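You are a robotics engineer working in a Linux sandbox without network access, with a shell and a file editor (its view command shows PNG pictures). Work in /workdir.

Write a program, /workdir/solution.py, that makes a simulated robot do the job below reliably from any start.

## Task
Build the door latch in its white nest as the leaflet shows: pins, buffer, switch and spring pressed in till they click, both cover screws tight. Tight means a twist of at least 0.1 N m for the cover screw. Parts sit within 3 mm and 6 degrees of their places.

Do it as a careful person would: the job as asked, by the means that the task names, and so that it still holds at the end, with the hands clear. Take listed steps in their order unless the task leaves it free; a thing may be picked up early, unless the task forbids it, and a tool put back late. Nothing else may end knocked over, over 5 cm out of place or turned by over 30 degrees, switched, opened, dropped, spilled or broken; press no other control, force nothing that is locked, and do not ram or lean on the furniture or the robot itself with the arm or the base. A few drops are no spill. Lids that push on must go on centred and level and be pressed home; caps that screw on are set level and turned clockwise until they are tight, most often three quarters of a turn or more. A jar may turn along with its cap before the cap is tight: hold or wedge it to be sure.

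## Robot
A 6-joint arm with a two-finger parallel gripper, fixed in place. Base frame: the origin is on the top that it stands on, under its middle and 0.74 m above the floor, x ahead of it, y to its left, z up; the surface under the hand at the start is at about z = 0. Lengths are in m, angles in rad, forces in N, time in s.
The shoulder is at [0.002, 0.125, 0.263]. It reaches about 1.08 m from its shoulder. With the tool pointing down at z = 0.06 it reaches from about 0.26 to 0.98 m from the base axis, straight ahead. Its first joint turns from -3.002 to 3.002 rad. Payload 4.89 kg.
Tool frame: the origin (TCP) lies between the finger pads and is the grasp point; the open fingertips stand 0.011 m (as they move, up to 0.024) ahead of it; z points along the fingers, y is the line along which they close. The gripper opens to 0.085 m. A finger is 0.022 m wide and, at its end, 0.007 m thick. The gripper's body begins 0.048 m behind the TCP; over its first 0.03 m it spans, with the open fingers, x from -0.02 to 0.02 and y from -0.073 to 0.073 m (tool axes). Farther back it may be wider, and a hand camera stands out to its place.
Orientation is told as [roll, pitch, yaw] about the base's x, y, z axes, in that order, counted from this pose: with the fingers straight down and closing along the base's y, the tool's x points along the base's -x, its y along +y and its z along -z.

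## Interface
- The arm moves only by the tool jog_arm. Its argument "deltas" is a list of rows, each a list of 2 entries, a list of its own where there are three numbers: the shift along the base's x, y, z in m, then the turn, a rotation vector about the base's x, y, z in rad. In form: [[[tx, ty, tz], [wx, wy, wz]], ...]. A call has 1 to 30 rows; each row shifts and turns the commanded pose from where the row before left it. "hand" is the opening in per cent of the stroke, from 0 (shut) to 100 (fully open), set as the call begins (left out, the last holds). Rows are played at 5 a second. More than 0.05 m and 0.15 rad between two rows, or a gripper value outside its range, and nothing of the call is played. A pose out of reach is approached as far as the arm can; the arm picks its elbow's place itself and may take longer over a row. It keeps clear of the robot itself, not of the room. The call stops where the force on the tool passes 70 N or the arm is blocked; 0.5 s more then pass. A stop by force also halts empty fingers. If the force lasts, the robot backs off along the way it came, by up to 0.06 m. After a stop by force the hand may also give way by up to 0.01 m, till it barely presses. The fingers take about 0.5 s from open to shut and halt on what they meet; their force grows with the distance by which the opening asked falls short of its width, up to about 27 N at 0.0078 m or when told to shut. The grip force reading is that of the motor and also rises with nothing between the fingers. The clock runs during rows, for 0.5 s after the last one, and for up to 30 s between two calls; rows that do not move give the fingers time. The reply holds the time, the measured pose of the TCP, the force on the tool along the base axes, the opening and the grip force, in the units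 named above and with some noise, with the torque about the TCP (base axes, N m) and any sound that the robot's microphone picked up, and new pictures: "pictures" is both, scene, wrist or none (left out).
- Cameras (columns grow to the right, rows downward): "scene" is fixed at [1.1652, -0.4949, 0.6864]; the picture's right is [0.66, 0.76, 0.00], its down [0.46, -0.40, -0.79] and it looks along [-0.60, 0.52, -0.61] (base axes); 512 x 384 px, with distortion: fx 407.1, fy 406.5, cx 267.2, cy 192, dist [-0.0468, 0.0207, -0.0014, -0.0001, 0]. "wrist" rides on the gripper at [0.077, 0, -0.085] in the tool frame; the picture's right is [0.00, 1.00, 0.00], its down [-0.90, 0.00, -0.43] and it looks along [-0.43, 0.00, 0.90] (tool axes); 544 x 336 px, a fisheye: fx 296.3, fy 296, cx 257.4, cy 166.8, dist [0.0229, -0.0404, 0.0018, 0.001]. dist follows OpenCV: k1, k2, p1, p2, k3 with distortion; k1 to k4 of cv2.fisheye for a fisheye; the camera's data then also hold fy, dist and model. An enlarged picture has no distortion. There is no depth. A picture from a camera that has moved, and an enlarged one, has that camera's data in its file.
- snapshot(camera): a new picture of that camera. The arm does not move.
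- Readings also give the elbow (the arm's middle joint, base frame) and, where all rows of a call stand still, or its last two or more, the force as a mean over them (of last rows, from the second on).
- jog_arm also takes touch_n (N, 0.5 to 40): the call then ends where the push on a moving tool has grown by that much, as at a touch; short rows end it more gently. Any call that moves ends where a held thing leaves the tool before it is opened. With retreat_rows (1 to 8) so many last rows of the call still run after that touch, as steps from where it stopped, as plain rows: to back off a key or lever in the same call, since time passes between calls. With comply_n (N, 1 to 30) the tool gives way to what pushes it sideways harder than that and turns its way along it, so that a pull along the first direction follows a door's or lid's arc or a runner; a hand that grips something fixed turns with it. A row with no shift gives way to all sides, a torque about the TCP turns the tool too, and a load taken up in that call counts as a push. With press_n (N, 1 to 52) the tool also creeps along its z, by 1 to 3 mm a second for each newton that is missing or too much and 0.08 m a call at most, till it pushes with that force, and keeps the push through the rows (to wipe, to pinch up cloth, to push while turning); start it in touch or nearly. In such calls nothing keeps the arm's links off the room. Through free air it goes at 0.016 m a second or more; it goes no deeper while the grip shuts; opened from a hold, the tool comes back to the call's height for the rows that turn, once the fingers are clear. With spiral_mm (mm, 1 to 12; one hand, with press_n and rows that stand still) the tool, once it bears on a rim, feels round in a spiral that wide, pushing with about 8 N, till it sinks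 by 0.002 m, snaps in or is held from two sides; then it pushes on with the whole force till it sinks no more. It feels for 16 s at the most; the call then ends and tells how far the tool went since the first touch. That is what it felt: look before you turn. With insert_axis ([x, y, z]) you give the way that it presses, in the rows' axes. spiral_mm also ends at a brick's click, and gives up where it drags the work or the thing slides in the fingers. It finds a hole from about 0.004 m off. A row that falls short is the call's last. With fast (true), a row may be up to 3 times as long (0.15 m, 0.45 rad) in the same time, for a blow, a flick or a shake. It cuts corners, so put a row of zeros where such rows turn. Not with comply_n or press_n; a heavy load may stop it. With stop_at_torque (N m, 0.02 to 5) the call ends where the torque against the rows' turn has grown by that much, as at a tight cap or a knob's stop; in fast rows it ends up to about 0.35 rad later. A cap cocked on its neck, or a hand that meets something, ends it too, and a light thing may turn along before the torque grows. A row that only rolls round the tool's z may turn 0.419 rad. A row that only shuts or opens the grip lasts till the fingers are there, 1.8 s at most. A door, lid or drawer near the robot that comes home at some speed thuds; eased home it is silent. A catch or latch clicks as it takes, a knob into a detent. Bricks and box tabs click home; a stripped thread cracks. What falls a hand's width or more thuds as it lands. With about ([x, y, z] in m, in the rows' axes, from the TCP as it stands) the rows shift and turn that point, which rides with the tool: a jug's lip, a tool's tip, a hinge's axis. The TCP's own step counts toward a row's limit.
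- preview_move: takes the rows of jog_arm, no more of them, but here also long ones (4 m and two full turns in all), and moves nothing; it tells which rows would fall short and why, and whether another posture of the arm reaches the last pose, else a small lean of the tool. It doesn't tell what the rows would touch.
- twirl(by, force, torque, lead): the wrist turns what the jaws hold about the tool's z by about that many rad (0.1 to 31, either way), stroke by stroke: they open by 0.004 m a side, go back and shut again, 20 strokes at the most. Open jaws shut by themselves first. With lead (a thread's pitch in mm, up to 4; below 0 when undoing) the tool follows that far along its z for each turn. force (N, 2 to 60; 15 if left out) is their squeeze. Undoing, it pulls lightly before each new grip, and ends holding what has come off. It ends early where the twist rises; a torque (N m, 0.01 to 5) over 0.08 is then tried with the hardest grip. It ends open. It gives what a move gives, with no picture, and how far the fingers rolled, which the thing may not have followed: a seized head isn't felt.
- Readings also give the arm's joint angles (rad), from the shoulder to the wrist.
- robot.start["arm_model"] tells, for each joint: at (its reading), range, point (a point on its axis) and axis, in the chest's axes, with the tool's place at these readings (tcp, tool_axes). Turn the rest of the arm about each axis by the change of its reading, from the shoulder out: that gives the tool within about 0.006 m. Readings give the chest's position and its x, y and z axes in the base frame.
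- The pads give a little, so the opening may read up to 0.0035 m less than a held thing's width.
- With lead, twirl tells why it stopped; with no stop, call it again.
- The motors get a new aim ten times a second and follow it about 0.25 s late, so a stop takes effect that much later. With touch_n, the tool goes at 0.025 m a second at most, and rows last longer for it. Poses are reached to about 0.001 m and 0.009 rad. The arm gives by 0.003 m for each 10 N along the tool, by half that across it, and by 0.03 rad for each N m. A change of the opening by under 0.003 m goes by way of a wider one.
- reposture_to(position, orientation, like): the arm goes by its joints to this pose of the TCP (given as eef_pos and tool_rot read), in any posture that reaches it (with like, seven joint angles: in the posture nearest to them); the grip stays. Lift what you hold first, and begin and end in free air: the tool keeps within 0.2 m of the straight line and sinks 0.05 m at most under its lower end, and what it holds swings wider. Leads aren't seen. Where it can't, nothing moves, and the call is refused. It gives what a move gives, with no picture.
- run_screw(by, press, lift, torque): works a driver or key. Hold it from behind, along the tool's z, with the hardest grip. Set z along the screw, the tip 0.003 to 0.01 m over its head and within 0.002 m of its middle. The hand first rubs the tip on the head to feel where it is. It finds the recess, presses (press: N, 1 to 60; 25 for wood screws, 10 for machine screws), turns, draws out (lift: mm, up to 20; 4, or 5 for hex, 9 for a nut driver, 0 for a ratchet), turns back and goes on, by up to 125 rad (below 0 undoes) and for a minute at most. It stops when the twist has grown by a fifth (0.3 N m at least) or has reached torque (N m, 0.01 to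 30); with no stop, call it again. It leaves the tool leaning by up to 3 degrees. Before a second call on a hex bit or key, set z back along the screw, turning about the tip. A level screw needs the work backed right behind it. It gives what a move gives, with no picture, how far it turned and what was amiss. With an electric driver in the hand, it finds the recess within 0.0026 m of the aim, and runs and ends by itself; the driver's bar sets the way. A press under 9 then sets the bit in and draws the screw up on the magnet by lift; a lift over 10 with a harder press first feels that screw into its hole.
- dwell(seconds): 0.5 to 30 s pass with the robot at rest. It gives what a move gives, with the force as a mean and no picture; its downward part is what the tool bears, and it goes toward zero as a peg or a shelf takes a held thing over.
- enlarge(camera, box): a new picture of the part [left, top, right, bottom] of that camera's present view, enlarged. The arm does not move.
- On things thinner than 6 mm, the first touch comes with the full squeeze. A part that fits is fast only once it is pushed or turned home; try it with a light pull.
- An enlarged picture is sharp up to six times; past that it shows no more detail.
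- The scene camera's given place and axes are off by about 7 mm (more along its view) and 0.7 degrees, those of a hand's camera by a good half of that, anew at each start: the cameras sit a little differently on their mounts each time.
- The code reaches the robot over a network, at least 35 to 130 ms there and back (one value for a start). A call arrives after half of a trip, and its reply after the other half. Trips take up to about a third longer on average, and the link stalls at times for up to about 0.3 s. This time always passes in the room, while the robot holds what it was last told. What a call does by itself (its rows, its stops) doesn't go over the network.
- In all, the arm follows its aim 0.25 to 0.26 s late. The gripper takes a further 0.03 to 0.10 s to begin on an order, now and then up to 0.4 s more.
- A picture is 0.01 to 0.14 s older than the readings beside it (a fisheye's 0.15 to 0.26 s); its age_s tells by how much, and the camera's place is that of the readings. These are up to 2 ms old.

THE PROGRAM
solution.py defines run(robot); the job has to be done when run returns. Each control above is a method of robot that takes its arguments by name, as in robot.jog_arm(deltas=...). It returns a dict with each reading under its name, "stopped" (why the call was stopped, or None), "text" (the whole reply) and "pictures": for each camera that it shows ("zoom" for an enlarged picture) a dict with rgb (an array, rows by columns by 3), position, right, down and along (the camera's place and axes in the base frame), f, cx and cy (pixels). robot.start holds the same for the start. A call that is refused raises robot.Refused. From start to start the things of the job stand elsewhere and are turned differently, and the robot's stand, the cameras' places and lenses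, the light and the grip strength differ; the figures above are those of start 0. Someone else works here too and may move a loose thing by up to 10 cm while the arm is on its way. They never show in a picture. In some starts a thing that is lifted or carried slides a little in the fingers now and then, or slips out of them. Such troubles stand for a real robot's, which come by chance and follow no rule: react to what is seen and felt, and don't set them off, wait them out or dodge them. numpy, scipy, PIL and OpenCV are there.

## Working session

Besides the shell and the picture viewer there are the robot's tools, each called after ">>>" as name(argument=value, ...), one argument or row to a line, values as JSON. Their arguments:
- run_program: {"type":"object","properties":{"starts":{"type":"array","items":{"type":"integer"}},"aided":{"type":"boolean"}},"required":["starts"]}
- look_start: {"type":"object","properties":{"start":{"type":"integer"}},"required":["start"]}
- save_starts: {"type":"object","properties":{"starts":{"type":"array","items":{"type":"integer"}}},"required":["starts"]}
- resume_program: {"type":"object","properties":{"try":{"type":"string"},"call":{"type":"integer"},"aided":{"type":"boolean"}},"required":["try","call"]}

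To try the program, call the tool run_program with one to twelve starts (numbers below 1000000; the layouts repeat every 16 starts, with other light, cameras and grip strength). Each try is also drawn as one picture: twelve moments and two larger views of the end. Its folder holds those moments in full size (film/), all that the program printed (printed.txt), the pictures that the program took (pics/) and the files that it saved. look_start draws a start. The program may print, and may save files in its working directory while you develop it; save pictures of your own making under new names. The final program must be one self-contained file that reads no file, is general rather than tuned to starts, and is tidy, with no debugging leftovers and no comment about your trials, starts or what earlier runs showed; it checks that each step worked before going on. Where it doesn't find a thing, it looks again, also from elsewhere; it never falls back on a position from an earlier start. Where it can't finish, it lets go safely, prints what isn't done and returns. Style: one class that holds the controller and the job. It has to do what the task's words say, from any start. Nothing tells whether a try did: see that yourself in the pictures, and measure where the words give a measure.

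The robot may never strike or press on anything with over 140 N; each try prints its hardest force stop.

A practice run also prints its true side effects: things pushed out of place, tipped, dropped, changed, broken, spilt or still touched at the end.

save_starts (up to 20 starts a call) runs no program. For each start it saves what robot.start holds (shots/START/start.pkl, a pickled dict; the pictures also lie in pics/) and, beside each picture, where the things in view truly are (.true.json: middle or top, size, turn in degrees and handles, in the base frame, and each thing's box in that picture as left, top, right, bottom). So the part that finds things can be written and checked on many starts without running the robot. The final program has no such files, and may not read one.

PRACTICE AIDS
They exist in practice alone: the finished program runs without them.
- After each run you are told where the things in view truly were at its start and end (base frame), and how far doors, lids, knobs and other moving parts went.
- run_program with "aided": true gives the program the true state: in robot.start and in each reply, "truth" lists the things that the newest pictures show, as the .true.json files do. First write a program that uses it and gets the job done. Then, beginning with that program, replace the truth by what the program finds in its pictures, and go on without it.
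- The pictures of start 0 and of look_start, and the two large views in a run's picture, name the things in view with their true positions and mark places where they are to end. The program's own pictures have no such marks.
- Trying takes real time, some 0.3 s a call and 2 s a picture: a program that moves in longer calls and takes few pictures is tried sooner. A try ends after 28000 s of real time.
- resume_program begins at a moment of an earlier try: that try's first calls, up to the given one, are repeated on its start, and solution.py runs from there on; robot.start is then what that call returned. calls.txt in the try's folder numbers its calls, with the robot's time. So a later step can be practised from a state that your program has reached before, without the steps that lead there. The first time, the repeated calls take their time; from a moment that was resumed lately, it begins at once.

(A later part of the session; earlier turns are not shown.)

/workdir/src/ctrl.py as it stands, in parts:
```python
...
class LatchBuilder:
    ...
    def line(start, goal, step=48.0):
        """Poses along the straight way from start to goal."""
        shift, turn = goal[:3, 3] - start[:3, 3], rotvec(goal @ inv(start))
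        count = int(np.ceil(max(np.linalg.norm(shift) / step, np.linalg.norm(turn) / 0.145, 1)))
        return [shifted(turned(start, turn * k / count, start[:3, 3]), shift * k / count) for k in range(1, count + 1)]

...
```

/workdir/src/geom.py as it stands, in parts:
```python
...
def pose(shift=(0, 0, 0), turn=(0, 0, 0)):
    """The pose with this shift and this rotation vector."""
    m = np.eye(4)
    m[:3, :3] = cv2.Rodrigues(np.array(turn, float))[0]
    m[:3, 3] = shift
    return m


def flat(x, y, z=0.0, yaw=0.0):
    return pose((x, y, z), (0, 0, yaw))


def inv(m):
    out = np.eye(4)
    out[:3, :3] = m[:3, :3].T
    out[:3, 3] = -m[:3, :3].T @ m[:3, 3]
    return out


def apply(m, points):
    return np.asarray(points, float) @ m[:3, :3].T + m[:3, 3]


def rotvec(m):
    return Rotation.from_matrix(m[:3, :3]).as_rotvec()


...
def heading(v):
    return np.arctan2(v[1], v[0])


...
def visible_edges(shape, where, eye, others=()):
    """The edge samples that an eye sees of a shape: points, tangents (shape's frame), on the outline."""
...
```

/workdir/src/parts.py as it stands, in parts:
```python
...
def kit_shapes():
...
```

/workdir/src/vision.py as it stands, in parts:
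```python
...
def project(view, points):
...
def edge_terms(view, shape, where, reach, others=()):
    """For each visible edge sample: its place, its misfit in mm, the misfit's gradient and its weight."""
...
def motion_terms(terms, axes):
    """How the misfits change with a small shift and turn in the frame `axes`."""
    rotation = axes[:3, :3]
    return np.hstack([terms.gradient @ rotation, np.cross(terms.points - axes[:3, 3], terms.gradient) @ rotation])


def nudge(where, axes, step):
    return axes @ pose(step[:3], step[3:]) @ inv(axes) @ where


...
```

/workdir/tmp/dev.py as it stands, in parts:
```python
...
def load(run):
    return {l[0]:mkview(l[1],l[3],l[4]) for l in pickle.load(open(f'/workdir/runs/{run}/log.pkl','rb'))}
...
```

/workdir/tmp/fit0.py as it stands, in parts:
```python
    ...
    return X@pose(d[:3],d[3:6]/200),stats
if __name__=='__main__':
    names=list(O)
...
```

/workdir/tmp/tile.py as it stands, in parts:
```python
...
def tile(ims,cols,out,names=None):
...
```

```bash
cd /workdir && cat src/vision.py && cat src/parts.py
```

```text
from geom import *

# ---------------------------------------------------------------------------
# Pictures: projection, colours and the fit of a shape to a picture's edges.
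# ---------------------------------------------------------------------------


def make_view(picture):
    """A picture with its camera; `img` is the square root of its light, which evens out contrast."""
    u, _, vt = np.linalg.svd(np.array([picture["right"], picture["down"], picture["along"]], float).T)
    cam = pose(np.array(picture["position"], float) * 1000)
    cam[:3, :3] = u @ vt
    rgb = np.ascontiguousarray(picture["rgb"], np.uint8)
    img = cv2.GaussianBlur(np.sqrt(rgb.astype(np.float32) + 8) * 16, (0, 0), 0.9)
    return Bag(rgb=rgb, img=img, cam=cam, f=np.array([picture["f"], picture.get("fy", picture["f"])]),
               c=np.array([picture["cx"], picture["cy"]]), model=picture.get("model"),
               dist=picture.get("dist"), tool=None, screens=[])


def project(view, points):
    local = apply(inv(view.cam), points)
    xy = local[..., :2] / np.maximum(local[..., 2:], 1.0)
    r = np.linalg.norm(xy, axis=-1, keepdims=True) + 1e-9
    if view.model == "fisheye":
        t = np.arctan(r)
        xy = xy / r * t * (1 + sum(k * t ** (2 * i + 2) for i, k in enumerate(view.dist)))
    elif view.model == "radial":
        r = np.minimum(r, 1.2)
        xy = xy * (1 + view.dist[0] * r ** 2 + view.dist[1] * r ** 4)
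    return xy * view.f + view.c


def on_plane(view, pixels, z):
    """Where the rays through these pixels of an enlarged picture meet the height z."""
    xy = (np.asarray(pixels, float) - view.c) / view.f
    rays = np.concatenate([xy, np.ones_like(xy[..., :1])], -1) @ view.cam[:3, :3].T
    return view.cam[:3, 3] + rays * (z - view.cam[2, 3]) / np.minimum(rays[..., 2:], -1e-3)


def pixels_per_mm(view, point):
    return view.f[0] / max(apply(inv(view.cam), point)[2], 1.0)


def in_picture(view, uv, margin=3):
    h, w = view.rgb.shape[:2]
    return (uv[..., 0] > margin) & (uv[..., 1] > margin) & (uv[..., 0] < w - 1 - margin) & (uv[..., 1] < h - 1 - margin)


def sample(image, uv):
    uv = uv.astype(np.float32)
    return cv2.remap(image, uv[..., 0], uv[..., 1], cv2.INTER_LINEAR, borderMode=cv2.BORDER_REPLICATE)


def plan_grid(origin, half_x, half_y, step):
    """Points in the x-y plane of the pose `origin`, as a picture's rows and columns."""
    xs, ys = np.meshgrid(np.arange(-half_x, half_x + 1e-6, step), np.arange(-half_y, half_y + 1e-6, step))
    return apply(origin, np.dstack([xs, ys, np.zeros_like(xs)]))


def turned_boxes(image, length, width, angle):
    """The mean of an image over a turned box round each pixel, and over a rim round that box."""
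    size = int(np.hypot(length, width) * 1.3) | 1
    inner, outer = np.zeros((2, size, size), np.float32)
    for kernel, grow in ((inner, -0.08 * width), (outer, 0.35 * width)):
        corners = cv2.boxPoints(((size // 2, size // 2), (length + grow, width + grow), np.degrees(angle)))
        cv2.fillConvexPoly(kernel, np.round(corners).astype(np.int32), 1.0)
    outer -= inner
    return cv2.filter2D(image, -1, inner / inner.sum()), cv2.filter2D(image, -1, outer / outer.sum())


def find_slab(measure, grid, length, width):
    """The pose of the box of this size that stands out most in a map, and by how much it does."""
    step = np.linalg.norm(grid[0, 1] - grid[0, 0])
    best = (-np.inf, None)
    for angle in np.radians(np.arange(0, 180, 7.5)):
        inner, outer = turned_boxes(measure, length / step, width / step, angle)
        spread = np.sqrt(np.maximum(turned_boxes(measure ** 2, length / step, width / step, angle)[0] - inner ** 2, 0))
        score = inner - outer - spread
        i, j = np.unravel_index(score.argmax(), score.shape)
        if score[i, j] > best[0]:
            best = (score[i, j], flat(*grid[i, j, :2], yaw=angle + heading(grid[0, 1] - grid[0, 0])))
    return best


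def find_edges(view, uv, normals, reach):
    """The offset along each normal of the likeliest edge within reach (pixels), and its strength."""
    steps = np.arange(-int(reach) - 2, int(reach) + 3)
    line = uv[:, None] + normals[:, None] * steps[:, None]
    aside = normals[:, None, ::-1] * (2, -2)
    profile = (sample(view.img, line) + sample(view.img, line + aside) + sample(view.img, line - aside)) / 3
    slope = np.linalg.norm(profile[:, 2:] - profile[:, :-2], axis=2) / 2
    peaks = (slope[:, 1:-1] >= slope[:, :-2]) & (slope[:, 1:-1] > slope[:, 2:])
    merit = peaks * np.sqrt(slope[:, 1:-1]) * np.exp(-0.5 * (steps[2:-2] / (0.6 * reach)) ** 2)
    rows, best = np.arange(len(uv)), merit.argmax(1) + 1
    a, b, c = slope[rows, best - 1], slope[rows, best], slope[rows, best + 1]
    offset = steps[best + 1] + np.clip(0.5 * (a - c) / np.minimum(a - 2 * b + c, -1e-6), -0.5, 0.5)
    along = np.linalg.norm(sample(view.img, (uv + normals * offset[:, None])[:, None] + aside / 2)
                           - sample(view.img, (uv + normals * offset[:, None])[:, None] - aside / 2), axis=2)[:, 0] / 2
    return offset, np.maximum(b - along, 0) * (merit.max(1) > 0)


def edge_terms(view, shape, where, reach, others=()):
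    """For each visible edge sample: its place, its misfit in mm, the misfit's gradient and its weight."""
    points, tangents, outline = visible_edges(shape, where, view.cam[:3, 3], [*others, *view.screens])
    points = apply(where, points)
    uv = project(view, points)
    run = project(view, points + 0.3 * tangents @ where[:3, :3].T) - uv
    scale = pixels_per_mm(view, apply(where, shape.middle))
    keep = in_picture(view, uv) & (np.linalg.norm(run, axis=1) > 0.05 * scale)
    if keep.sum() < 8:
        return None
    points, uv, normals, outline = points[keep], uv[keep], unit(run[keep])[:, ::-1] * (-1, 1), outline[keep]
    reach_px = max(2.5, reach * scale)
    offset, strength = find_edges(view, uv, normals, reach_px)
    gradient = np.stack([np.sum((project(view, points + step) - uv) * normals, 1) for step in np.eye(3) * 0.1], 1) * 10
    clear = np.clip((strength - 0.7) / 3, 0, 1)
    weight = clear * np.where(outline, 1, 0.5) / (1 + (offset / (0.4 * reach_px)) ** 2) ** 2
    noise = max(0.8, 0.15 * scale) / scale
    agrees = np.clip((strength - 0.5) / 1.5, 0, 1) * (np.abs(offset) < max(1.3, 0.4 * scale))
    return Bag(points=points, misfit=offset / scale, gradient=gradient / scale, agrees=agrees, outline=outline,
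               weight=weight / noise ** 2 * min(1, 60 / len(weight)))


def motion_terms(terms, axes):
    """How the misfits change with a small shift and turn in the frame `axes`."""
    rotation = axes[:3, :3]
    return np.hstack([terms.gradient @ rotation, np.cross(terms.points - axes[:3, 3], terms.gradient) @ rotation])


def nudge(where, axes, step):
    return axes @ pose(step[:3], step[3:]) @ inv(axes) @ where


def fit(shape, where, views, slack, reaches=(2, 1.5, 1, 0.7, 0.5, 0.5), axes=None, others=(), anchor=None):
    """Moves a shape onto the pictures' edges; gives its pose and the share of its edges that agree.

    `slack` tells how far it may shift along and turn about the `axes` (the base's if none) from `anchor`."""
    anchor = where if anchor is None else anchor
    frame = np.eye(4) if axes is None else axes.copy()
    stiffness = 1 / np.square(slack)
    found = []
    for reach in reaches:
        frame[:3, 3] = apply(where, shape.middle)
        away = np.r_[frame[:3, 3] - apply(anchor, shape.middle), rotvec(where @ inv(anchor))]
        normal, rhs = np.diag(stiffness), -stiffness * (away.reshape(2, 3) @ frame[:3, :3]).ravel()
        found = [t for t in (edge_terms(view, shape, where, reach, others) for view in views) if t]
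        for terms in found:
            jacobian = motion_terms(terms, frame)
            normal += jacobian.T @ (jacobian * terms.weight[:, None])
            rhs += jacobian.T @ (terms.weight * terms.misfit)
        where = nudge(where, frame, np.linalg.solve(normal, rhs))
    if not found:
        return where, 0.0
    counts = np.concatenate([np.where(t.outline, 1, 0.4) for t in found])
    return where, float(np.concatenate([t.agrees for t in found]) @ counts / counts.sum())
from vision import *

# ---------------------------------------------------------------------------
# The kit.  Each part's frame is parallel to the latch's when the part is in place.
# ---------------------------------------------------------------------------

NEST_TOP = 17.8
PLATE = 3.9
DOWELS = ((-52, -28), (52, -30))
PIVOTS = ((-26, -8), (28, 10))
POSTS = ((-52, 28), (52, 28))
BUFFER_HOLE, SWITCH_HOLE, SPRING_HOLE = (0, 17), (-28, 23), (50, -14)


def kit_shapes():
    stub = [(1.9, 0), (2.7, 0.8), (2.7, 3.75)]
    plate = [(-65, -36), (-59, -42), (-14, -42), (-7, -31), (-7, -4), (0, 0), (7, -4), (7, -36), (12, -42),
             (59, -42), (65, -36), (65, 36), (59, 42), (-59, 42), (-65, 36)]
    holes = ([(*p, 4.15) for p in DOWELS] + [(*p, 3.95) for p in PIVOTS]
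             + [(*p, 3.1) for p in (BUFFER_HOLE, SWITCH_HOLE, SPRING_HOLE)])
    cover = [(-61, 33), (-58, 36), (58, 36), (61, 33), (61, 19), (40, -1), (20, -1), (12, 3), (-8, 3),
             (-17, -18), (-36, -18), (-61, 19)]
    claw = [(2, 15.8), (33, 15.8), (37.8, 11.8), (37.8, 5.2), (20, 5.2), (16.7, -1), (20, -7.2), (40.3, -7.2),
            (40.3, -14.8), (38.2, -16.8), (2, -16.8)] + ring(0, 0, 14.8, 250, 110, 11)
    pawl = [(-11.7, -4), (-11.6, -36.9), (-19.4, -36.9), (-19.4, -41), (-16.5, -44.6), (-3, -44.6), (0, -42),
            (0, -15.7)] + ring(0, 0, 10.8, -36, 160, 14)
    lever = [(-3.4, 9.3), (1.6, 9.6), (49.1, -15.4), (53.9, -20.3), (51.9, -28.2), (44, -31), (3.9, -12.9),
             (-1.1, -28.9), (-8.1, -30.8), (-12, -27.8), (-9.9, 0), (-8.1, 5.7)]
    return {
        "nest": solid(block(-78, 78, -55, 55, 0, NEST_TOP),
                      *[lathe(*p, [(3.95, NEST_TOP), (3.95, 26.7), (2, 29.6)]) for p in DOWELS],
                      block(-100, -78, -11.7, 11.7, 0, 3.5), block(78, 100, -11.7, 11.7, 0, 3.5), spacing=1.5),
        "frame": solid(prism(plate, 0, PLATE, holes), block(-34, 34, 38.6, 42, PLATE, 20.1),
                       *[lathe(*p, [(6.5, PLATE), (6.5, 23)], 3.25) for p in POSTS],
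                       *[lathe(*p, [(4, PLATE), (4, 5), (2.8, 5.8)]) for p in ((-13, -20), (22, -25))], spacing=1.3),
        "pin": solid(lathe(0, 0, [(2.8, 0), (3.8, 1), (3.8, 3.7), (7, 3.7), (7, 5.7), (5, 5.7), (5, 20.6),
                                  (3.55, 22.4), (3.55, 26.3), (2, 29.2)]), spacing=0.6),
        "buffer": solid(lathe(0, 0, stub + [(7.5, 3.75), (7.5, 15.75), (6, 17.75)]), spacing=0.6),
        "switch": solid(lathe(0, 0, stub), block(-10.75, 10.75, -4.75, 4.75, 3.8, 16.4),
                        block(-1.8, 3.8, -11.7, -4.75, 7.9, 13.4),
                        *[block(x - 1.4, x + 1.4, 4.75, 8.9, 8.7, 9.5) for x in (-7, 0, 7)], spacing=0.7),
        "spring": solid(lathe(0, 0, stub), block(-4.8, 4.8, -5.8, 5.8, 4.1, 15.8),
                        block(-21.4, -19.3, -5.8, 5.8, 4.7, 16), block(-19.3, -4.8, -4, 4, 6.3, 14.3, seen=False),
                        spacing=0.7),
        "claw": solid(prism(claw, 0, 9.85, [(0, 0, 5.35)]), lathe(0, 0, [(9, 9.85), (9, 16.1)], 5.35)),
        "pawl": solid(prism(pawl, 0, 9.85, [(0, 0, 5.45)]), lathe(-5.9, -24, [(2.5, 9.85), (2.5, 14.7), (1.2, 15.9)])),
        "lever": solid(prism(lever, 0, 5.75, [(0, 0, 5.35), (-6, -24, 3.1)]),
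                       lathe(46, -23.2, [(6, 5.75), (6, 18.7), (5.3, 19.6)])),
        "cover": solid(prism(cover, 0, 2.8, [(*p, 3.6) for p in POSTS] + [(*p, 4) for p in PIVOTS]),
                       block(-19.8, 11.8, 14.3, 19.8, 2.8, 16.6), spacing=1.3),
        "screw": solid(lathe(0, 0, [(2.2, 0), (2.9, 0.8), (2.9, 11), (5.5, 11), (5.5, 14), (4.3, 16)]), spacing=0.5),
    }
```

```bash
cd /workdir && cat src/ctrl.py && cat src/x_survey.py && cat tmp/dev.py && cat tmp/tile.py && ls runs tmp
```

```text
from parts import *

FINGERS_DOWN = np.diag([-1.0, 1.0, -1.0, 1.0])
UP = np.array([0.0, 0.0, 1.0])
STILL = [[0, 0, 0], [0, 0, 0]]
STROKE = 85.0


class LatchBuilder:
    """Drives the arm and builds the latch."""

    def __init__(self, robot):
        self.robot = robot
        self.shapes = kit_shapes()
        self.note(robot.start)
        self.measure_arm(robot.start)
        self.hand_picture = make_view(robot.start["pictures"]["wrist"])
        self.given_mount = inv(self.tool) @ self.hand_picture.cam
        self.mount = self.given_mount.copy()
        self.opening = STROKE

    # ----- readings and kinematics -----

    def note(self, reply):
        """Takes the readings of a reply over."""
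        self.reply = reply
        self.tool = pose(np.array(reply["eef_pos"]) * 1000)
        self.tool[:3, :3] = Rotation.from_euler("xyz", reply["tool_rot"]).as_matrix() @ FINGERS_DOWN[:3, :3]
        self.force = np.array(reply["ft_force"], float)
        self.width = reply["width"] * 1000
        return reply

    def measure_arm(self, start):
        """The lengths of the arm's links, from its model."""
        model = start["arm_model"]
        points = np.array(model["point"]) * 1000 + np.array(start["chest position"]) * 1000
        tcp = (np.array(model["tcp"]) + start["chest position"]) * 1000
        side, out, down = np.array(model["axis"][1]), -np.array(model["axis"][5]), np.array(model["axis"][6])

        def across(v):
            return np.linalg.norm(v - (v @ side) * side)

        self.arm = Bag(foot=points[0], offset=(points[6] - points[0]) @ side, upper=across(points[3] - points[1]),
                       fore=across(points[4] - points[3]), wrist=(points[6] - points[4]) @ out,
                       hand=(tcp - points[4]) @ down, sides=(points[[1, 3, 4]] - points[0]) @ side)

    def posture(self, tool):
        """The arm, elbow up, with its tool at this pose; None where it does not reach."""
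        arm = self.arm
        wrist = tool[:3, 3] - arm.hand * tool[:3, 2]
        radius = np.linalg.norm((wrist - arm.foot)[:2])
        if radius < arm.offset + 20:
            return None
        swing = heading(wrist - arm.foot) - np.arcsin(arm.offset / radius)
        out, side = np.array([np.cos(swing), np.sin(swing), 0]), np.array([-np.sin(swing), np.cos(swing), 0])
        link = unit(np.cross(tool[:3, 2], side))
        knuckle = wrist - arm.wrist * link
        r, h = (knuckle - arm.foot) @ out, knuckle[2] - arm.foot[2]
        span = np.hypot(r, h)
        if not 110 < span < arm.upper + arm.fore - 6:
            return None
        rise = np.arctan2(h, r) + np.arccos((arm.upper ** 2 + span ** 2 - arm.fore ** 2) / (2 * arm.upper * span))
        elbow = arm.foot + arm.upper * (np.cos(rise) * out + np.sin(rise) * UP)
        roll = np.arctan2(np.cross(-link, tool[:3, 0]) @ tool[:3, 2], -link @ tool[:3, 0])
        return Bag(swing=swing, roll=roll, span=span, elbow=elbow, knuckle=knuckle, wrist=wrist, side=side)

    # ----- moving -----

    def jog(self, goals, settle=0, **options):
        """Plays a list of tool poses, each within one row's limits of the one before."""
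        rows, last = [], self.tool
        for goal in goals:
            rows.append([((goal[:3, 3] - last[:3, 3]) / 1000).tolist(), rotvec(goal @ inv(last)).tolist()])
            last = goal
        rows += [STILL] * settle
        for first in range(0, len(rows), 30):
            self.note(self.robot.jog_arm(deltas=rows[first:first + 30], hand=self.opening / STROKE * 100, **options))
            if self.reply["stopped"] or "out of reach" in self.reply["text"]:
                return False
        return True

    @staticmethod
    def line(start, goal, step=48.0):
        """Poses along the straight way from start to goal."""
        shift, turn = goal[:3, 3] - start[:3, 3], rotvec(goal @ inv(start))
        count = int(np.ceil(max(np.linalg.norm(shift) / step, np.linalg.norm(turn) / 0.145, 1)))
        return [shifted(turned(start, turn * k / count, start[:3, 3]), shift * k / count) for k in range(1, count + 1)]

    def arc(self, start, goal):
        """Poses from start to goal that swing round the robot's foot and keep the wrist within its range."""
        foot = self.arm.foot * (1, 1, 0)
        ends = []
        for tool in (start, goal):
            state = self.posture(tool)
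            roll = state.roll if state else self.reply["joint angles"][-1]
            azimuth = heading(tool[:3, 3] - foot)
            local = flat(0, 0, 0, -azimuth) @ shifted(tool, -foot) @ flat(0, 0, 0, -roll)
            ends.append((azimuth, roll, local))
        (a0, r0, l0), (a1, r1, l1) = ends
        shift, turn = l1[:3, 3] - l0[:3, 3], rotvec(l1 @ inv(l0))
        for count in range(1, 200):
            goals = [shifted(flat(0, 0, 0, a0 + (a1 - a0) * s) @ shifted(turned(l0, turn * s, l0[:3, 3]), shift * s)
                             @ flat(0, 0, 0, r0 + (r1 - r0) * s), foot) for s in np.linspace(0, 1, count + 1)]
            if all(len(self.line(a, b)) == 1 for a, b in zip(goals, goals[1:])):
                return goals[1:]

    # ----- looking -----

    def look(self, points, margin=8.0):
        """An enlarged picture of the hand camera that holds these points."""
        self.hand_picture.cam = self.tool @ self.mount
        uv = project(self.hand_picture, points)
        pad = margin * pixels_per_mm(self.hand_picture, np.mean(points, 0))
        h, w = self.hand_picture.rgb.shape[:2]
        half = np.clip(np.ptp(uv, axis=0).max() / 2 + pad, 40, h / 2 - 1)
        centre = np.clip((uv.min(0) + uv.max(0)) / 2, half, (w - 1 - half, h - 1 - half))
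        box = np.round(np.r_[centre - half, centre + half]).astype(int).tolist()
        reply = self.robot.enlarge(camera="wrist", box=box)
        view = make_view(reply["pictures"]["zoom"])
        view.tool = view.cam @ inv(self.given_mount)
        view.tool[:3, 3] = self.tool[:3, 3]
        view.cam = view.tool @ self.mount
        return view

    def aim(self, target, distance, azimuth, tilt, rise=0.0):
        """The tool's pose from which the camera sees a point `tilt` off the vertical, `rise` above its middle."""
        along = self.mount[:3, 2]
        squint = np.arctan2(-along[0], along[2]) - rise
        tool = flat(0, 0, 0, azimuth) @ pose(turn=(0, squint - tilt, 0)) @ FINGERS_DOWN
        ray = np.array([np.cos(azimuth) * np.sin(tilt), np.sin(azimuth) * np.sin(tilt), -np.cos(tilt)])
        return shifted(tool, np.asarray(target) - distance * ray - apply(tool, self.mount[:3, 3]))

    def find_nest_from_afar(self, picture):
        view = make_view(picture)
        grid = plan_grid(flat(200, 0, NEST_TOP), 900, 1100, 6)
        uv = project(view, grid)
        seen = in_picture(view, uv)
        colours = sample(view.rgb.astype(np.float32), uv)
        white = np.log((colours / np.median(colours[seen], 0)).min(2) + 0.1)
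        white = np.where(seen, np.maximum(white, np.percentile(white[seen], 60)), 0).astype(np.float32)
        return find_slab(white, grid, 156, 110)
import pickle,time
def run(robot):
    t0=time.time()
    b=LatchBuilder(robot); log={'start':robot.start,'mount':b.mount,'cal':[],'survey':[]}
    print(b.arm)
    def slim(v): return Bag(**{k:x for k,x in vars(v).items() if k!='img'})
    sc,N=b.find_nest_from_afar(robot.start['pictures']['scene'])
    def go(T):
        ok=b.jog(b.arc(b.tool,T),settle=3)
        if not ok: print('short',T[:3,3],b.reply['text'].split('\n')[9:11])
    b.jog(b.line(b.tool,shifted(b.tool,(0,0,max(0,330-b.tool[2,3])))))
    c=apply(N,(0,0,NEST_TOP)); az=heading(c-b.arm.foot)
    go(b.aim(c,420,az,0.05,0.2))
    v=b.look(apply(N,[(-110,-110,18),(110,110,18),(-110,110,18),(110,-110,18)])); log['first']=slim(v)
    log['wide']=robot.snapshot(camera='wrist')['pictures']['wrist']
    res=[fit(b.shapes['nest'],N@flat(0,0,0,a),[v],(30,30,1e-3,1e-5,1e-5,0.3),(20,20,15,10,6,4,3,2,1.5,1.5)) for a in (0,np.pi)]
    print([(r[0][:3,3].round(1),round(r[1],2)) for r in res])
    N=max(res,key=lambda r:r[1])[0]; log['nest']=N
    for x,y in [(-330,110),(-110,110),(110,110),(330,110),(330,-140),(110,-140),(-110,-140),(-330,-140)]:
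        c=apply(N,(x,y,0)); a=heading(c-b.arm.foot); r=np.linalg.norm((c-b.arm.foot)[:2])
        opts=[(a+da,tl) for tl in (0.05,0.2,0.35,0.5) for da in (0,1.5,-1.5,2.6)]
        for a,tl in opts:
            T=b.aim(c,430 if tl<0.3 else 460,a,tl,0.2); s=b.posture(T)
            if s and 330<s.span<790 and np.linalg.norm((T[:3,3]-b.arm.foot)[:2])>330: break
        go(T)
        b.hand_picture.cam=b.tool@b.mount; uv=project(b.hand_picture,c)
        v=b.look([c],margin=150); log['survey'].append(slim(v))
    c=apply(N,(0,-15,NEST_TOP))
    go(b.aim(c,420,az,0.05,0.2))
    for da,d,tl in [(0,230,0.35),(1.4,200,0.35),(-1.4,200,0.35)]:
        go(b.aim(c,d,az+da,tl,0.1))
        log['cal'].append(slim(b.look(apply(N,[(x,y,18) for x in (-78,78) for y in (-55,55)]),0)))
    go(b.aim(c,420,az,0.05,0.2))
    pickle.dump(log,open('log.pkl','wb')); print('time',time.time()-t0)
import sys, pickle, json
sys.path.insert(0,'/workdir/src'); sys.path.insert(0,'/workdir/tmp')
from geom import *
from tile import tile
np.set_printoptions(precision=3,suppress=True,linewidth=200)
R0=np.diag([-1.,1.,-1.])
def camT(z):
    T=np.eye(4); M=np.array([z['right'],z['down'],z['along']]).T
    u,s,vt=np.linalg.svd(M); T[:3,:3]=u@vt; T[:3,3]=np.array(z['position'])*1000; return T
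def toolT(p,r):
    T=np.eye(4); T[:3,:3]=Rotation.from_euler('xyz',r).as_matrix()@R0; T[:3,3]=np.array(p)*1000; return T
def mkview(z,p=None,r=None):
    img=cv2.GaussianBlur(np.sqrt(z['rgb'].astype(np.float32)+8)*16,(0,0),0.9)
    return Bag(rgb=z['rgb'],img=img,given=camT(z),cam=camT(z),f=z['f'],c=np.array([z['cx'],z['cy']]),tool=None if p is None else toolT(p,r))
def project(v,P):
    q=apply(inv(v.cam),P); return q[...,:2]/q[...,2:]*v.f+v.c
def match(v,where,pts,tan,reach):
    P=apply(where,pts); uv=project(v,P); t=unit(project(v,P+0.3*tan@where[:3,:3].T)-uv); n=np.c_[-t[:,1],t[:,0]]
    s=np.arange(-int(reach)-2,int(reach)+3)
    prof=0
    for k in (-2,0,2):
        g=(uv[:,None]+n[:,None]*s[:,None]+t[:,None]*k).astype(np.float32)
        prof=prof+cv2.remap(v.img,g[...,0],g[...,1],cv2.INTER_LINEAR,borderMode=cv2.BORDER_REPLICATE)/3
    d=np.linalg.norm(prof[:,2:]-prof[:,:-2],axis=2)/2; s=s[1:-1]
    pk=(d[:,1:-1]>=d[:,:-2])&(d[:,1:-1]>d[:,2:])
    sc=pk*np.sqrt(d[:,1:-1])*np.exp(-0.5*(s[1:-1]/(0.6*reach))**2)
    i=sc.argmax(1)+1; r=np.arange(len(i)); a,b,c=d[r,i-1],d[r,i],d[r,i+1]
    off=s[i]+0.5*(a-c)/np.minimum(a-2*b+c,-1e-6)
    w=np.clip((b-1.0)/5,0,1)*(sc.max(1)>0)
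    h,wd=v.img.shape[:2]; w*=(uv[:,0]>2)&(uv[:,1]>2)&(uv[:,0]<wd-3)&(uv[:,1]<h-3)
    return uv+n*np.clip(off,-reach,reach)[:,None],n,w
def overlay(v,items,scale=1):
    im=cv2.resize(v.rgb,None,fx=scale,fy=scale,interpolation=cv2.INTER_CUBIC).copy()
    for shape,where in items:
        pts,tan,o=visible_edges(shape,where,v.cam[:3,3])
        for q,oo in zip(project(v,apply(where,pts)),o):
            q=((q+0.5)*scale-0.5)
            if abs(q).max()<5000: cv2.circle(im,(int(q[0]*16),int(q[1]*16)),10,(255,0,255) if oo else (255,255,0),-1,cv2.LINE_AA,4)
    return im
def ortho(v,where,z,x0,x1,y0,y1,k=8,grid=5):
    xs,ys=np.meshgrid(np.arange(x0,x1,1/k),np.arange(y1,y0,-1/k))
    uv=project(v,apply(where,np.dstack([xs,ys,np.full_like(xs,z)]))).astype(np.float32)
    im=cv2.remap(v.rgb,uv[...,0],uv[...,1],cv2.INTER_CUBIC).copy()
    if grid:
        g=im.copy()
        for x in range(int(np.ceil(x0/grid))*grid,int(x1),grid):
            cv2.line(g,(int((x-x0)*k),0),(int((x-x0)*k),im.shape[0]),(0,255,255) if x%(2*grid)==0 else (0,160,160),1)
        for y in range(int(np.ceil(y0/grid))*grid,int(y1),grid):
            cv2.line(g,(0,int((y1-y)*k)),(im.shape[1],int((y1-y)*k)),(0,255,255) if y%(2*grid)==0 else (0,160,160),1)
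        im=cv2.addWeighted(im,0.7,g,0.3,0)
        for x in range(int(np.ceil(x0/10))*10,int(x1),10): cv2.putText(im,str(x),(int((x-x0)*k)+2,12),0,0.4,(255,255,0))
        for y in range(int(np.ceil(y0/10))*10,int(y1),10): cv2.putText(im,str(y),(2,int((y1-y)*k)-2),0,0.4,(255,255,0))
    return im
def load(run):
    return {l[0]:mkview(l[1],l[3],l[4]) for l in pickle.load(open(f'/workdir/runs/{run}/log.pkl','rb'))}
def truth(s):
    T={}
    for t in json.load(open(f'/workdir/shots/{s}/pics/000_scene.true.json'))['things']:
        n=t['name']; n=n+'2' if n in T else n
        T[n]=t
    return T
import pickle,sys,numpy as np
from PIL import Image, ImageDraw
def tile(ims,cols,out,names=None):
    w=max(i.shape[1] for i in ims); h=max(i.shape[0] for i in ims)
    rows=(len(ims)+cols-1)//cols
    M=Image.new('RGB',(w*cols,h*rows))
    for k,i in enumerate(ims):
        im=Image.fromarray(np.ascontiguousarray(i))
        if names: ImageDraw.Draw(im).text((4,4),str(names[k]),fill=(255,255,0))
        M.paste(im,((k%cols)*w,(k//cols)*h))
    M.save(out)
runs:
002_start1
003_start0
004_start0
005_start0
006_start0
007_start7
008_start0
008_start1
008_start10
008_start13
008_start14
008_start2
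008_start3
008_start4
008_start5
008_start6
008_start8
008_start9

tmp:
a.png
base.py
c.txt
c0.pkl
c1cam.pkl
c1eef.pkl
c2cam.pkl
c2eef.pkl
cal0.py
chk.py
dev.py
e.txt
fit0.py
fit1.py
fit2.py
l1.png
l2.png
l3.png
lst.py
m0.png
m1.png
m2.png
mont.py
nests.pkl
o1.py
o2.py
p0.png
p1.png
p2.png
p3.png
sc0.py
sc1.py
shapes0.py
tile.py
```

```bash
cd /workdir && cat > tmp/dv.py <<'EOF'
import sys, pickle, json
sys.path.insert(0,'/workdir/src'); sys.path.insert(0,'/workdir/tmp')
from parts import *
from tile import tile
np.set_printoptions(precision=2,suppress=True,linewidth=200)
def fat(v):
    v.img=cv2.GaussianBlur(np.sqrt(v.rgb.astype(np.float32)+8)*16,(0,0),0.9); return v
def overlay(v,items,scale=1,im=None,r=10):
    if im is None: im=cv2.resize(v.rgb,None,fx=scale,fy=scale,interpolation=cv2.INTER_CUBIC).copy()
    for shape,where in items:
        pts,tan,o=visible_edges(shape,where,v.cam[:3,3])
        for q,oo in zip(project(v,apply(where,pts)),o):
            q=((q+0.5)*scale-0.5)
            if abs(q).max()<5000: cv2.circle(im,(int(q[0]*16),int(q[1]*16)),r,(255,0,255) if oo else (255,255,0),-1,cv2.LINE_AA,4)
    return im
def ortho(v,where,z,x0,x1,y0,y1,k=8,grid=5):
    xs,ys=np.meshgrid(np.arange(x0,x1,1/k),np.arange(y1,y0,-1/k))
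    uv=project(v,apply(where,np.dstack([xs,ys,np.full_like(xs,z)]))).astype(np.float32)
    im=cv2.remap(v.rgb,uv[...,0],uv[...,1],cv2.INTER_CUBIC).copy()
    if grid:
        g=im.copy()
        for x in range(int(np.ceil(x0/grid))*grid,int(x1),grid):
            cv2.line(g,(int((x-x0)*k),0),(int((x-x0)*k),im.shape[0]),(0,255,255) if x%(2*grid)==0 else (0,160,160),1)
        for y in range(int(np.ceil(y0/grid))*grid,int(y1),grid):
            cv2.line(g,(0,int((y1-y)*k)),(im.shape[1],int((y1-y)*k)),(0,255,255) if y%(2*grid)==0 else (0,160,160),1)
        im=cv2.addWeighted(im,0.7,g,0.3,0)
        G=2*grid
        for x in range(int(np.ceil(x0/G))*G,int(x1),G): cv2.putText(im,str(x),(int((x-x0)*k)+2,12),0,0.4,(255,255,0))
        for y in range(int(np.ceil(y0/G))*G,int(y1),G): cv2.putText(im,str(y),(2,int((y1-y)*k)-2),0,0.4,(255,255,0))
    return im
def truth(s):
    T={}
    for t in json.load(open(f'/workdir/shots/{s}/pics/000_scene.true.json'))['things']:
        n=t['name']; n=n+'2' if n in T else n
        T[n]=t
    return T
def log(s,run='008'):
    return pickle.load(open(f'/workdir/runs/{run}_start{s}/log.pkl','rb'))
EOF
python3 - <<'EOF'
import sys; sys.path.insert(0,'tmp')
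from dv import *
L=log(0)
tile([v.rgb for v in L['survey']],4,'tmp/a.png')
tile([L['first'].rgb]+[v.rgb for v in L['cal']],4,'tmp/b.png')
for k,t in truth(0).items(): print(k,t)
EOF
```

```text
latch frame {'name': 'latch frame', 'centre': [0.476, -0.043, 0.012], 'size': [0.13, 0.084, 0.023], 'yaw': -146.0, 'tilt': 0, 'foot_top_z': [0.0, 0.023], 'box': [197, 195, 253, 224]}
latch claw {'name': 'latch claw', 'centre': [0.374, 0.119, 0.008], 'size': [0.055, 0.033, 0.016], 'yaw': -114.0, 'tilt': 0, 'foot_top_z': [0.0, 0.016], 'box': [239, 163, 258, 174]}
latch pawl {'name': 'latch pawl', 'centre': [0.218, 0.142, 0.008], 'size': [0.031, 0.056, 0.016], 'yaw': -61.0, 'tilt': 0, 'foot_top_z': [0.0, 0.016], 'box': [217, 140, 232, 149]}
release lever {'name': 'release lever', 'centre': [0.397, 0.245, 0.01], 'size': [0.066, 0.041, 0.02], 'yaw': -101.0, 'tilt': 0, 'foot_top_z': [0.0, 0.02], 'box': [274, 151, 296, 159]}
latch cover {'name': 'latch cover', 'centre': [0.527, 0.253, 0.009], 'size': [0.122, 0.054, 0.017], 'yaw': 18.0, 'tilt': 0, 'foot_top_z': [0.0, 0.017], 'box': [301, 165, 340, 181]}
pivot pin {'name': 'pivot pin', 'centre': [0.934, 0.172, 0.015], 'size': [0.014, 0.014, 0.029], 'yaw': 6.0, 'tilt': 0, 'foot_top_z': [0.0, 0.029], 'box': [422, 259, 430, 270]}
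pivot pin2 {'name': 'pivot pin', 'centre': [0.642, 0.023, 0.015], 'size': [0.014, 0.014, 0.029], 'yaw': -117.0, 'tilt': 0, 'foot_top_z': [0.0, 0.029], 'box': [284, 221, 290, 231]}
rubber buffer {'name': 'rubber buffer', 'centre': [0.77, 0.246, 0.009], 'size': [0.015, 0.015, 0.018], 'yaw': 79.0, 'tilt': 0, 'foot_top_z': [0.0, 0.018], 'box': [382, 211, 389, 218]}
micro switch {'name': 'micro switch', 'centre': [0.629, -0.04, 0.008], 'size': [0.022, 0.017, 0.017], 'yaw': -151.0, 'tilt': 0, 'foot_top_z': [0.0, 0.017], 'box': [259, 233, 268, 242]}
pawl spring {'name': 'pawl spring', 'centre': [0.958, -0.068, 0.007], 'size': [0.027, 0.012, 0.016], 'yaw': -164.0, 'tilt': 11, 'foot_top_z': [-0.004, 0.017], 'box': [358, 329, 374, 344]}
cover screw {'name': 'cover screw', 'centre': [0.918, 0.016, 0.008], 'size': [0.011, 0.011, 0.016], 'yaw': 108.0, 'tilt': 0, 'foot_top_z': [0.0, 0.016], 'box': [374, 295, 380, 303]}
leaflet {'name': 'leaflet', 'centre': [0.64, 0.445, 0.133], 'size': [0.42, 0.193, 0.265], 'yaw': -5.0, 'tilt': 0, 'foot_top_z': [0.0, 0.265], 'box': [318, 56, 494, 214]}
```

View /workdir/tmp/a.png

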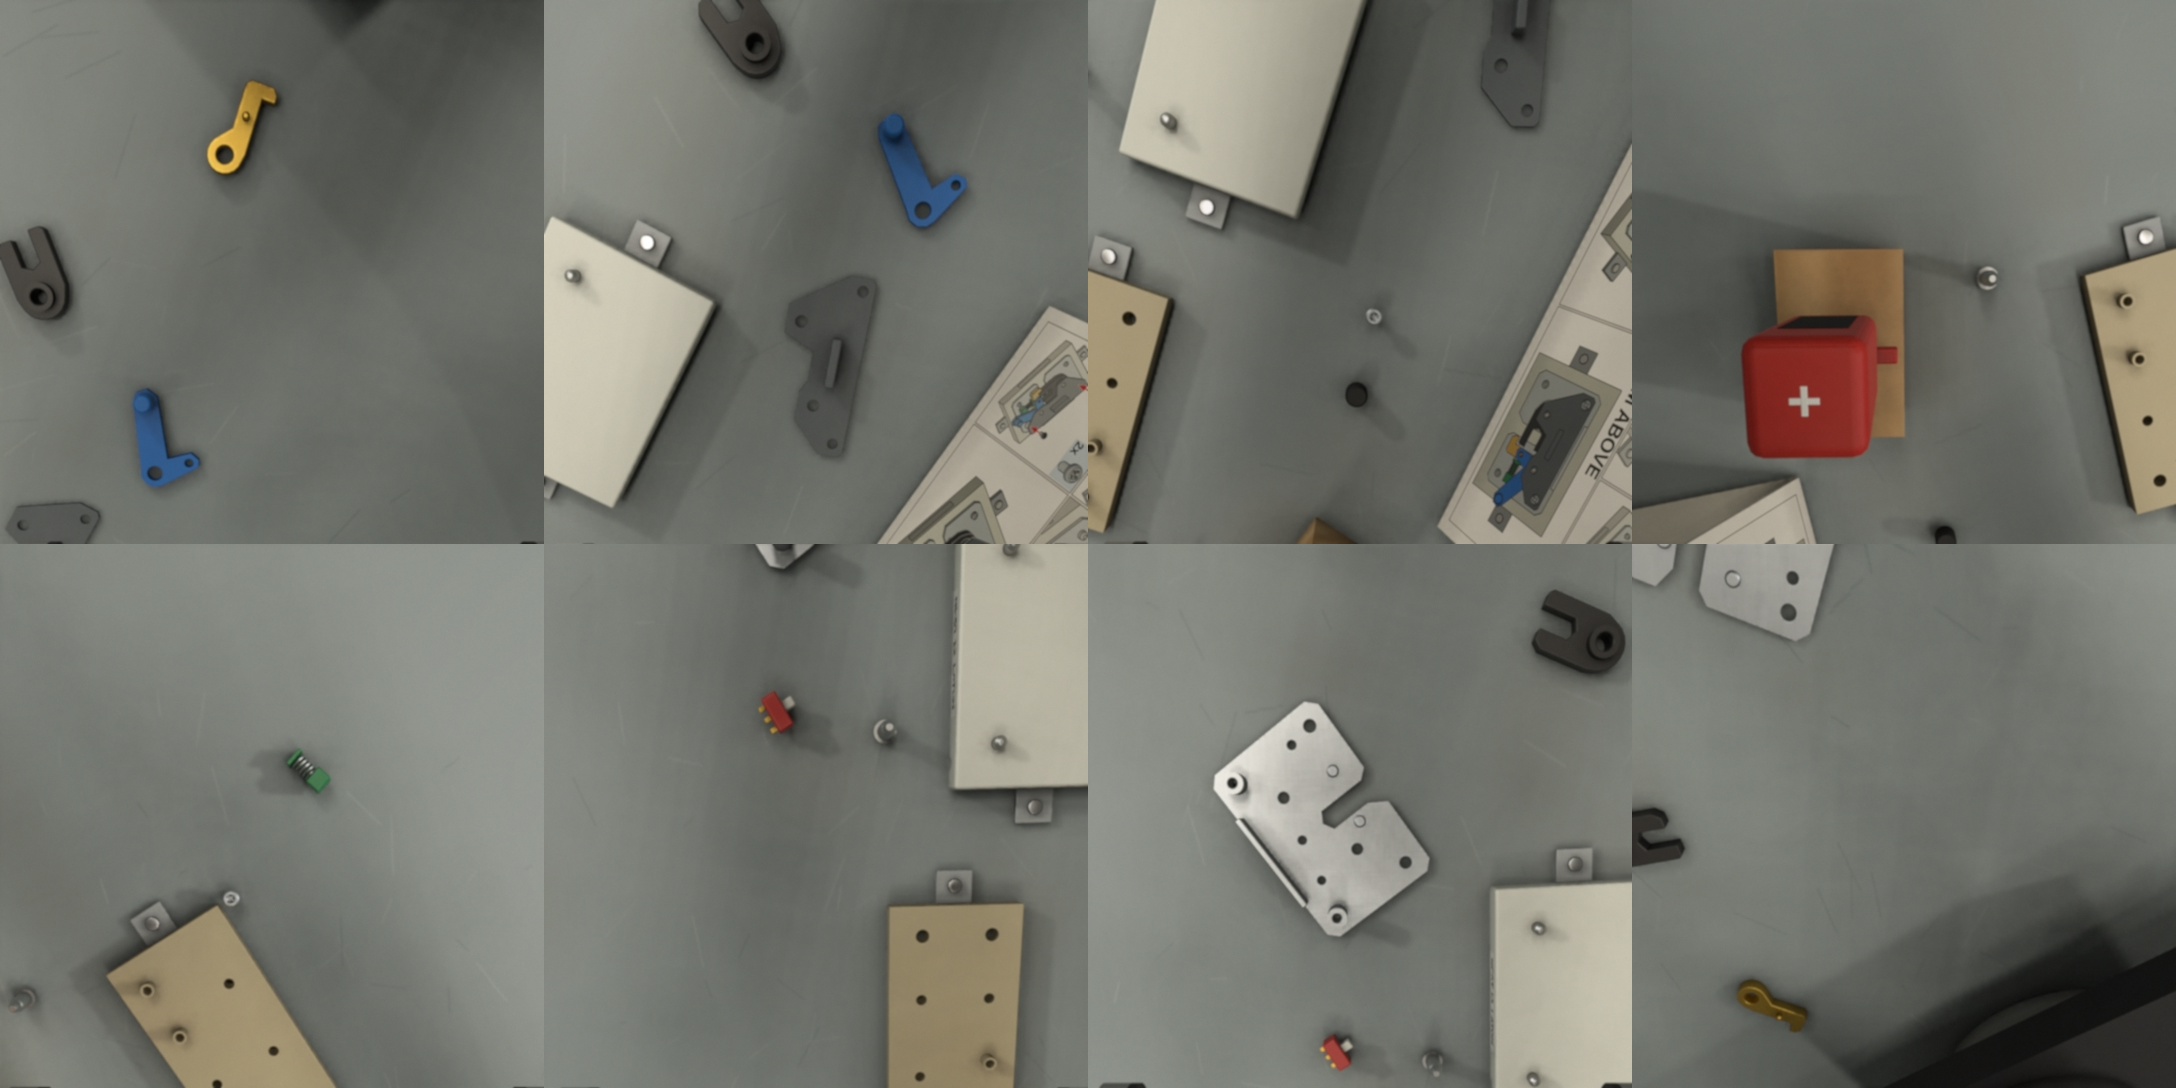

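View /workdir/tmp/b.png

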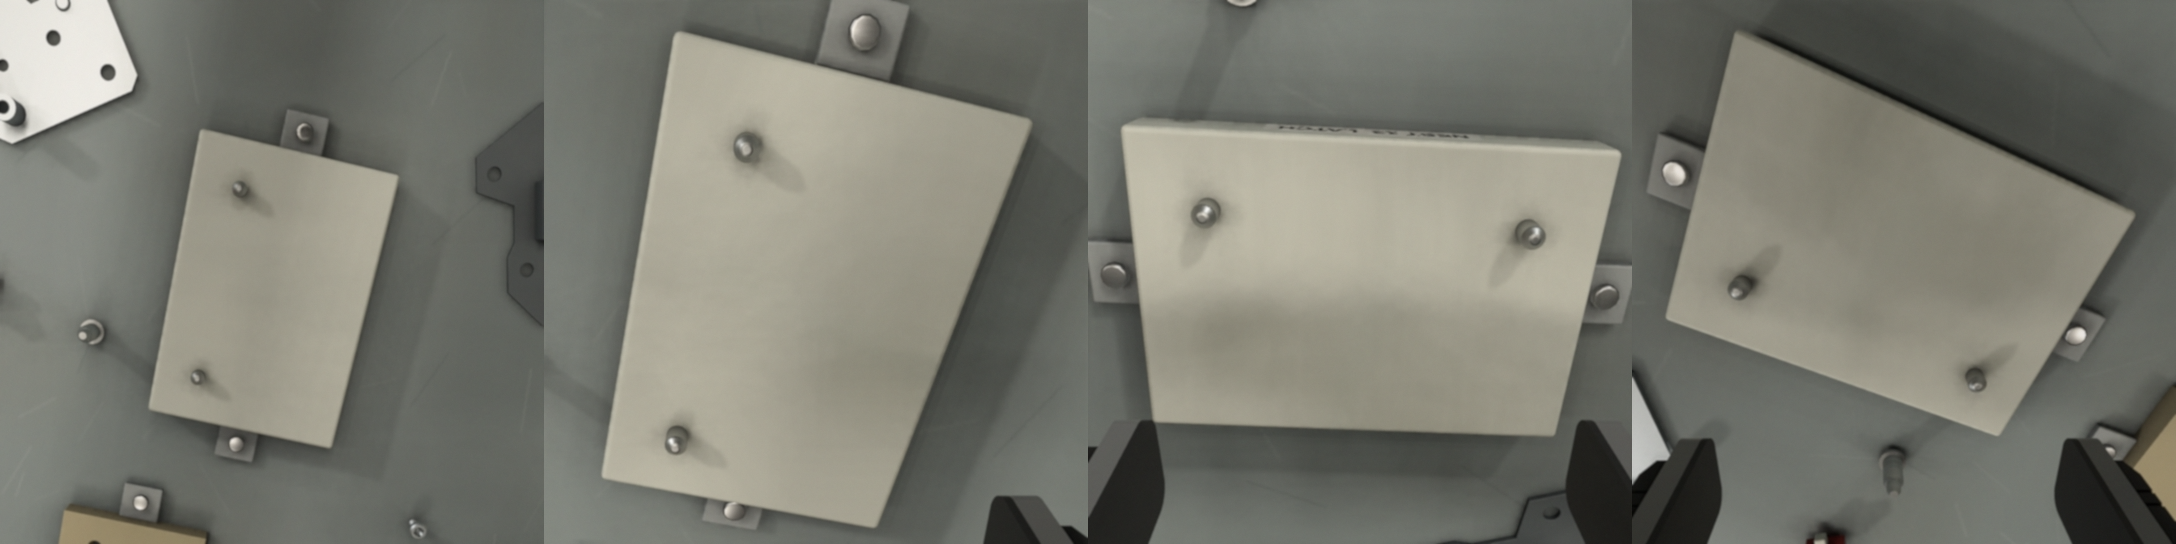

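```bash
cd /workdir && cat > tmp/cal1.py <<'EOF'
import sys; sys.path.insert(0,'tmp')
from dv import *
S=kit_shapes()
def bundle(shape,where,views,mount,given,slack,reaches):
    anchor=where.copy()
    st=1/np.square(np.r_[slack,4,4,4,0.01,0.01,0.01])
    for reach in reaches:
        frame=pose(apply(where,shape.middle))
        d=inv(given)@mount
        away=np.r_[frame[:3,3]-apply(anchor,shape.middle),rotvec(where@inv(anchor)),d[:3,3],rotvec(d)]
        A,b=np.diag(st),-st*away; ag=[]
        for v in views:
            v.cam=v.tool@mount
            t=edge_terms(v,shape,where,reach)
            J=np.hstack([motion_terms(t,frame),-motion_terms(t,v.cam)])
            A+=J.T@(J*t.weight[:,None]); b+=J.T@(t.weight*t.misfit); ag.append(t.agrees.mean())
        s=np.linalg.solve(A,b); where=nudge(where,frame,s[:6]); mount=mount@pose(s[6:9],s[9:])
    for v in views: v.cam=v.tool@mount
    return where,mount,ag,np.sqrt(np.diag(np.linalg.inv(A)))
if __name__=='__main__':
  out={}
  for s in (0,1,2,3,4,5,6,8,9,10,13,14):
    L=log(s); V=[fat(v) for v in [L['first']]+L['cal']]
    res=[]
    for a in (0,np.pi):
        N=L['nest']@flat(0,0,0,a)
        res.append(bundle(S['nest'],N,V,L['mount'],L['mount'],(30,30,5,1e-5,1e-5,0.3),(15,12,10,8,6,4,3,2,1.5,1.5,1,1)))
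    k=int(np.mean(res[1][2])>np.mean(res[0][2])); N,M,ag,sd=res[k]
    d=M@inv(L['mount']); 
    print(s,k,N[:3,3],np.degrees(heading(N[:3,0])).round(1),'X',M[:3,3]-L['mount'][:3,3],np.degrees(rotvec(d)),np.round(ag,2),np.round(res[1-k][2],2),sd[[2,6,7,8]], min(t['foot_top_z'][0] for n,t in truth(s).items() if 'spring' not in n))
    out[s]=(N,M)
  pickle.dump(out,open('tmp/cal1.pkl','wb'))
EOF
python3 tmp/cal1.py
```

```text
0 0 [600.18 119.84  -0.1 ] -0.0 X [ 2.8  -4.23 -4.18] [-0.55 -0.09 -0.42] [0.92 0.91 0.86 0.89] [0.84 0.82 0.77 0.77] [1.42 0.28 0.87 1.29] 0.0
1 0 [449.86 170.01   2.03] 0.3 X [ 2.    2.54 -2.4 ] [-0.08  0.06 -0.92] [0.93 0.9  0.9  0.94] [0.84 0.8  0.79 0.83] [1.51 0.28 0.92 1.37] 0.0Traceback (most recent call last):
  File "/workdir/tmp/cal1.py", line 30, in <module>
    print(s,k,N[:3,3],np.degrees(heading(N[:3,0])).round(1),'X',M[:3,3]-L['mount'][:3,3],np.degrees(rotvec(d)),np.round(ag,2),np.round(res[1-k][2],2),sd[[2,6,7,8]], min(t['foot_top_z'][0] for n,t in truth(s).items() if 'spring' not in n))
                                                                                                                                                                     ~~~^^^^^^^^^^^^^^^^^^^^^^^^^^^^^^^^^^^^^^^^^^^^^^^^^^^^^^^^^^^^^^^^^^^^^
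  File "/workdir/tmp/cal1.py", line 30, in <genexpr>
    print(s,k,N[:3,3],np.degrees(heading(N[:3,0])).round(1),'X',M[:3,3]-L['mount'][:3,3],np.degrees(rotvec(d)),np.round(ag,2),np.round(res[1-k][2],2),sd[[2,6,7,8]], min(t['foot_top_z'][0] for n,t in truth(s).items() if 'spring' not in n))
                                                                                                                                                                         ~^^^^^^^^^^^^^^
KeyError: 'foot_top_z'
```

```bash
cd /workdir && sed -i "s/, min(t\['foot_top_z'\]\[0\] for n,t in truth(s).items() if 'spring' not in n))/, [t['centre'][2] for n,t in truth(s).items() if n in ('latch frame','latch claw','release lever')])/" tmp/cal1.py && python3 tmp/cal1.py
```

```text
0 0 [600.18 119.84  -0.1 ] -0.0 X [ 2.8  -4.23 -4.18] [-0.55 -0.09 -0.42] [0.92 0.91 0.86 0.89] [0.84 0.82 0.77 0.77] [1.42 0.28 0.87 1.29] [0.012, 0.008, 0.01]
1 0 [449.86 170.01   2.03] 0.3 X [ 2.    2.54 -2.4 ] [-0.08  0.06 -0.92] [0.93 0.9  0.9  0.94] [0.84 0.8  0.79 0.83] [1.51 0.28 0.92 1.37] [0.012, 0.008, 0.01]
2 0 [499.87 219.89   2.42] 0.1 X [ 0.24 -4.76  2.72] [ 0.15 -0.29 -0.18] [0.93 0.91 0.88 0.93] [0.84 0.81 0.8  0.82] [1.52 0.32 0.96 1.38] [0.012, 0.008, 0.01]
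3 0 [500.13 270.13   1.26] -0.1 X [ 0.55  5.7  -3.75] [-0.37 -0.43 -0.09] [0.94 0.84 0.88 0.94] [0.86 0.76 0.79 0.83] [1.5  0.38 0.94 1.34] [0.012, 0.008, 0.01]
4 0 [599.78  70.09   1.07] 0.4 X [-7.68  4.82  8.92] [ 0.47 -0.09 -0.15] [0.92 0.91 0.89 0.9 ] [0.82 0.79 0.8  0.77] [1.24 0.31 0.78 1.12] [0.012, 0.008, 0.01]
5 0 [ 422.74 -252.8    -3.69] -45.1 X [-0.32 -1.26  3.02] [-0.06  0.26  0.04] [0.4  0.42 0.44 0.35] [0.39 0.41 0.44 0.35] [2.29 0.53 1.42 2.1 ] [0.012, 0.008, 0.01]
6 0 [549.86 220.06   3.4 ] -0.4 X [-4.32 -3.43 -0.62] [-0.14  0.32  0.25] [0.94 0.88 0.85 0.93] [0.86 0.78 0.76 0.83] [1.5  0.36 0.9  1.36] [0.012, 0.008, 0.01]
8 0 [ 228.98 -599.67    0.26] 89.6 X [  2.6   -2.   -10.72] [-0.08  0.03  0.35] [0.95 0.93 0.89 0.81] [0.86 0.8  0.77 0.71] [1.59 0.38 0.99 1.42] [0.012, 0.008, 0.01]
9 0 [500.   270.03   2.53] 0.3 X [-2.05 -0.63  0.6 ] [-0.1  -0.07 -0.02] [0.92 0.91 0.88 0.95] [0.83 0.82 0.8  0.85] [1.77 0.32 1.02 1.6 ] [0.012, 0.008, 0.01]
10 0 [197.76 579.71   1.91] 44.9 X [-3.1  -0.39 -1.25] [ 0.22 -0.02  0.65] [0.94 0.91 0.87 0.94] [0.85 0.82 0.77 0.83] [1.49 0.32 0.94 1.34] [0.012, 0.008, 0.01]
13 0 [549.73 270.01   1.03] 0.4 X [ 2.29  1.15 -0.09] [-0.15 -0.32 -0.32] [0.93 0.91 0.88 0.95] [0.84 0.82 0.8  0.83] [1.6  0.32 0.97 1.44] [0.012, 0.008, 0.01]
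14 0 [585.42 220.06   2.24] -0.1 X [-2.91 -1.48  2.2 ] [-0.27  0.23 -0.03] [0.43 0.39 0.49 0.38] [0.43 0.38 0.49 0.39] [2.46 0.5  1.42 2.24] [0.012, 0.008, 0.01]
```

```bash
cd /workdir && python3 - <<'EOF'
import sys; sys.path.insert(0,'tmp')
from dv import *
S=kit_shapes(); C=pickle.load(open('tmp/cal1.pkl','rb')); ims=[]
for s in (5,14):
    L=log(s); N,M=C[s]
    for v in [L['first']]+L['cal']:
        v.cam=v.tool@M; ims.append(overlay(v,[(S['nest'],N)]))
tile(ims,4,'tmp/a.png')
EOF
```

```text
(no output)
```

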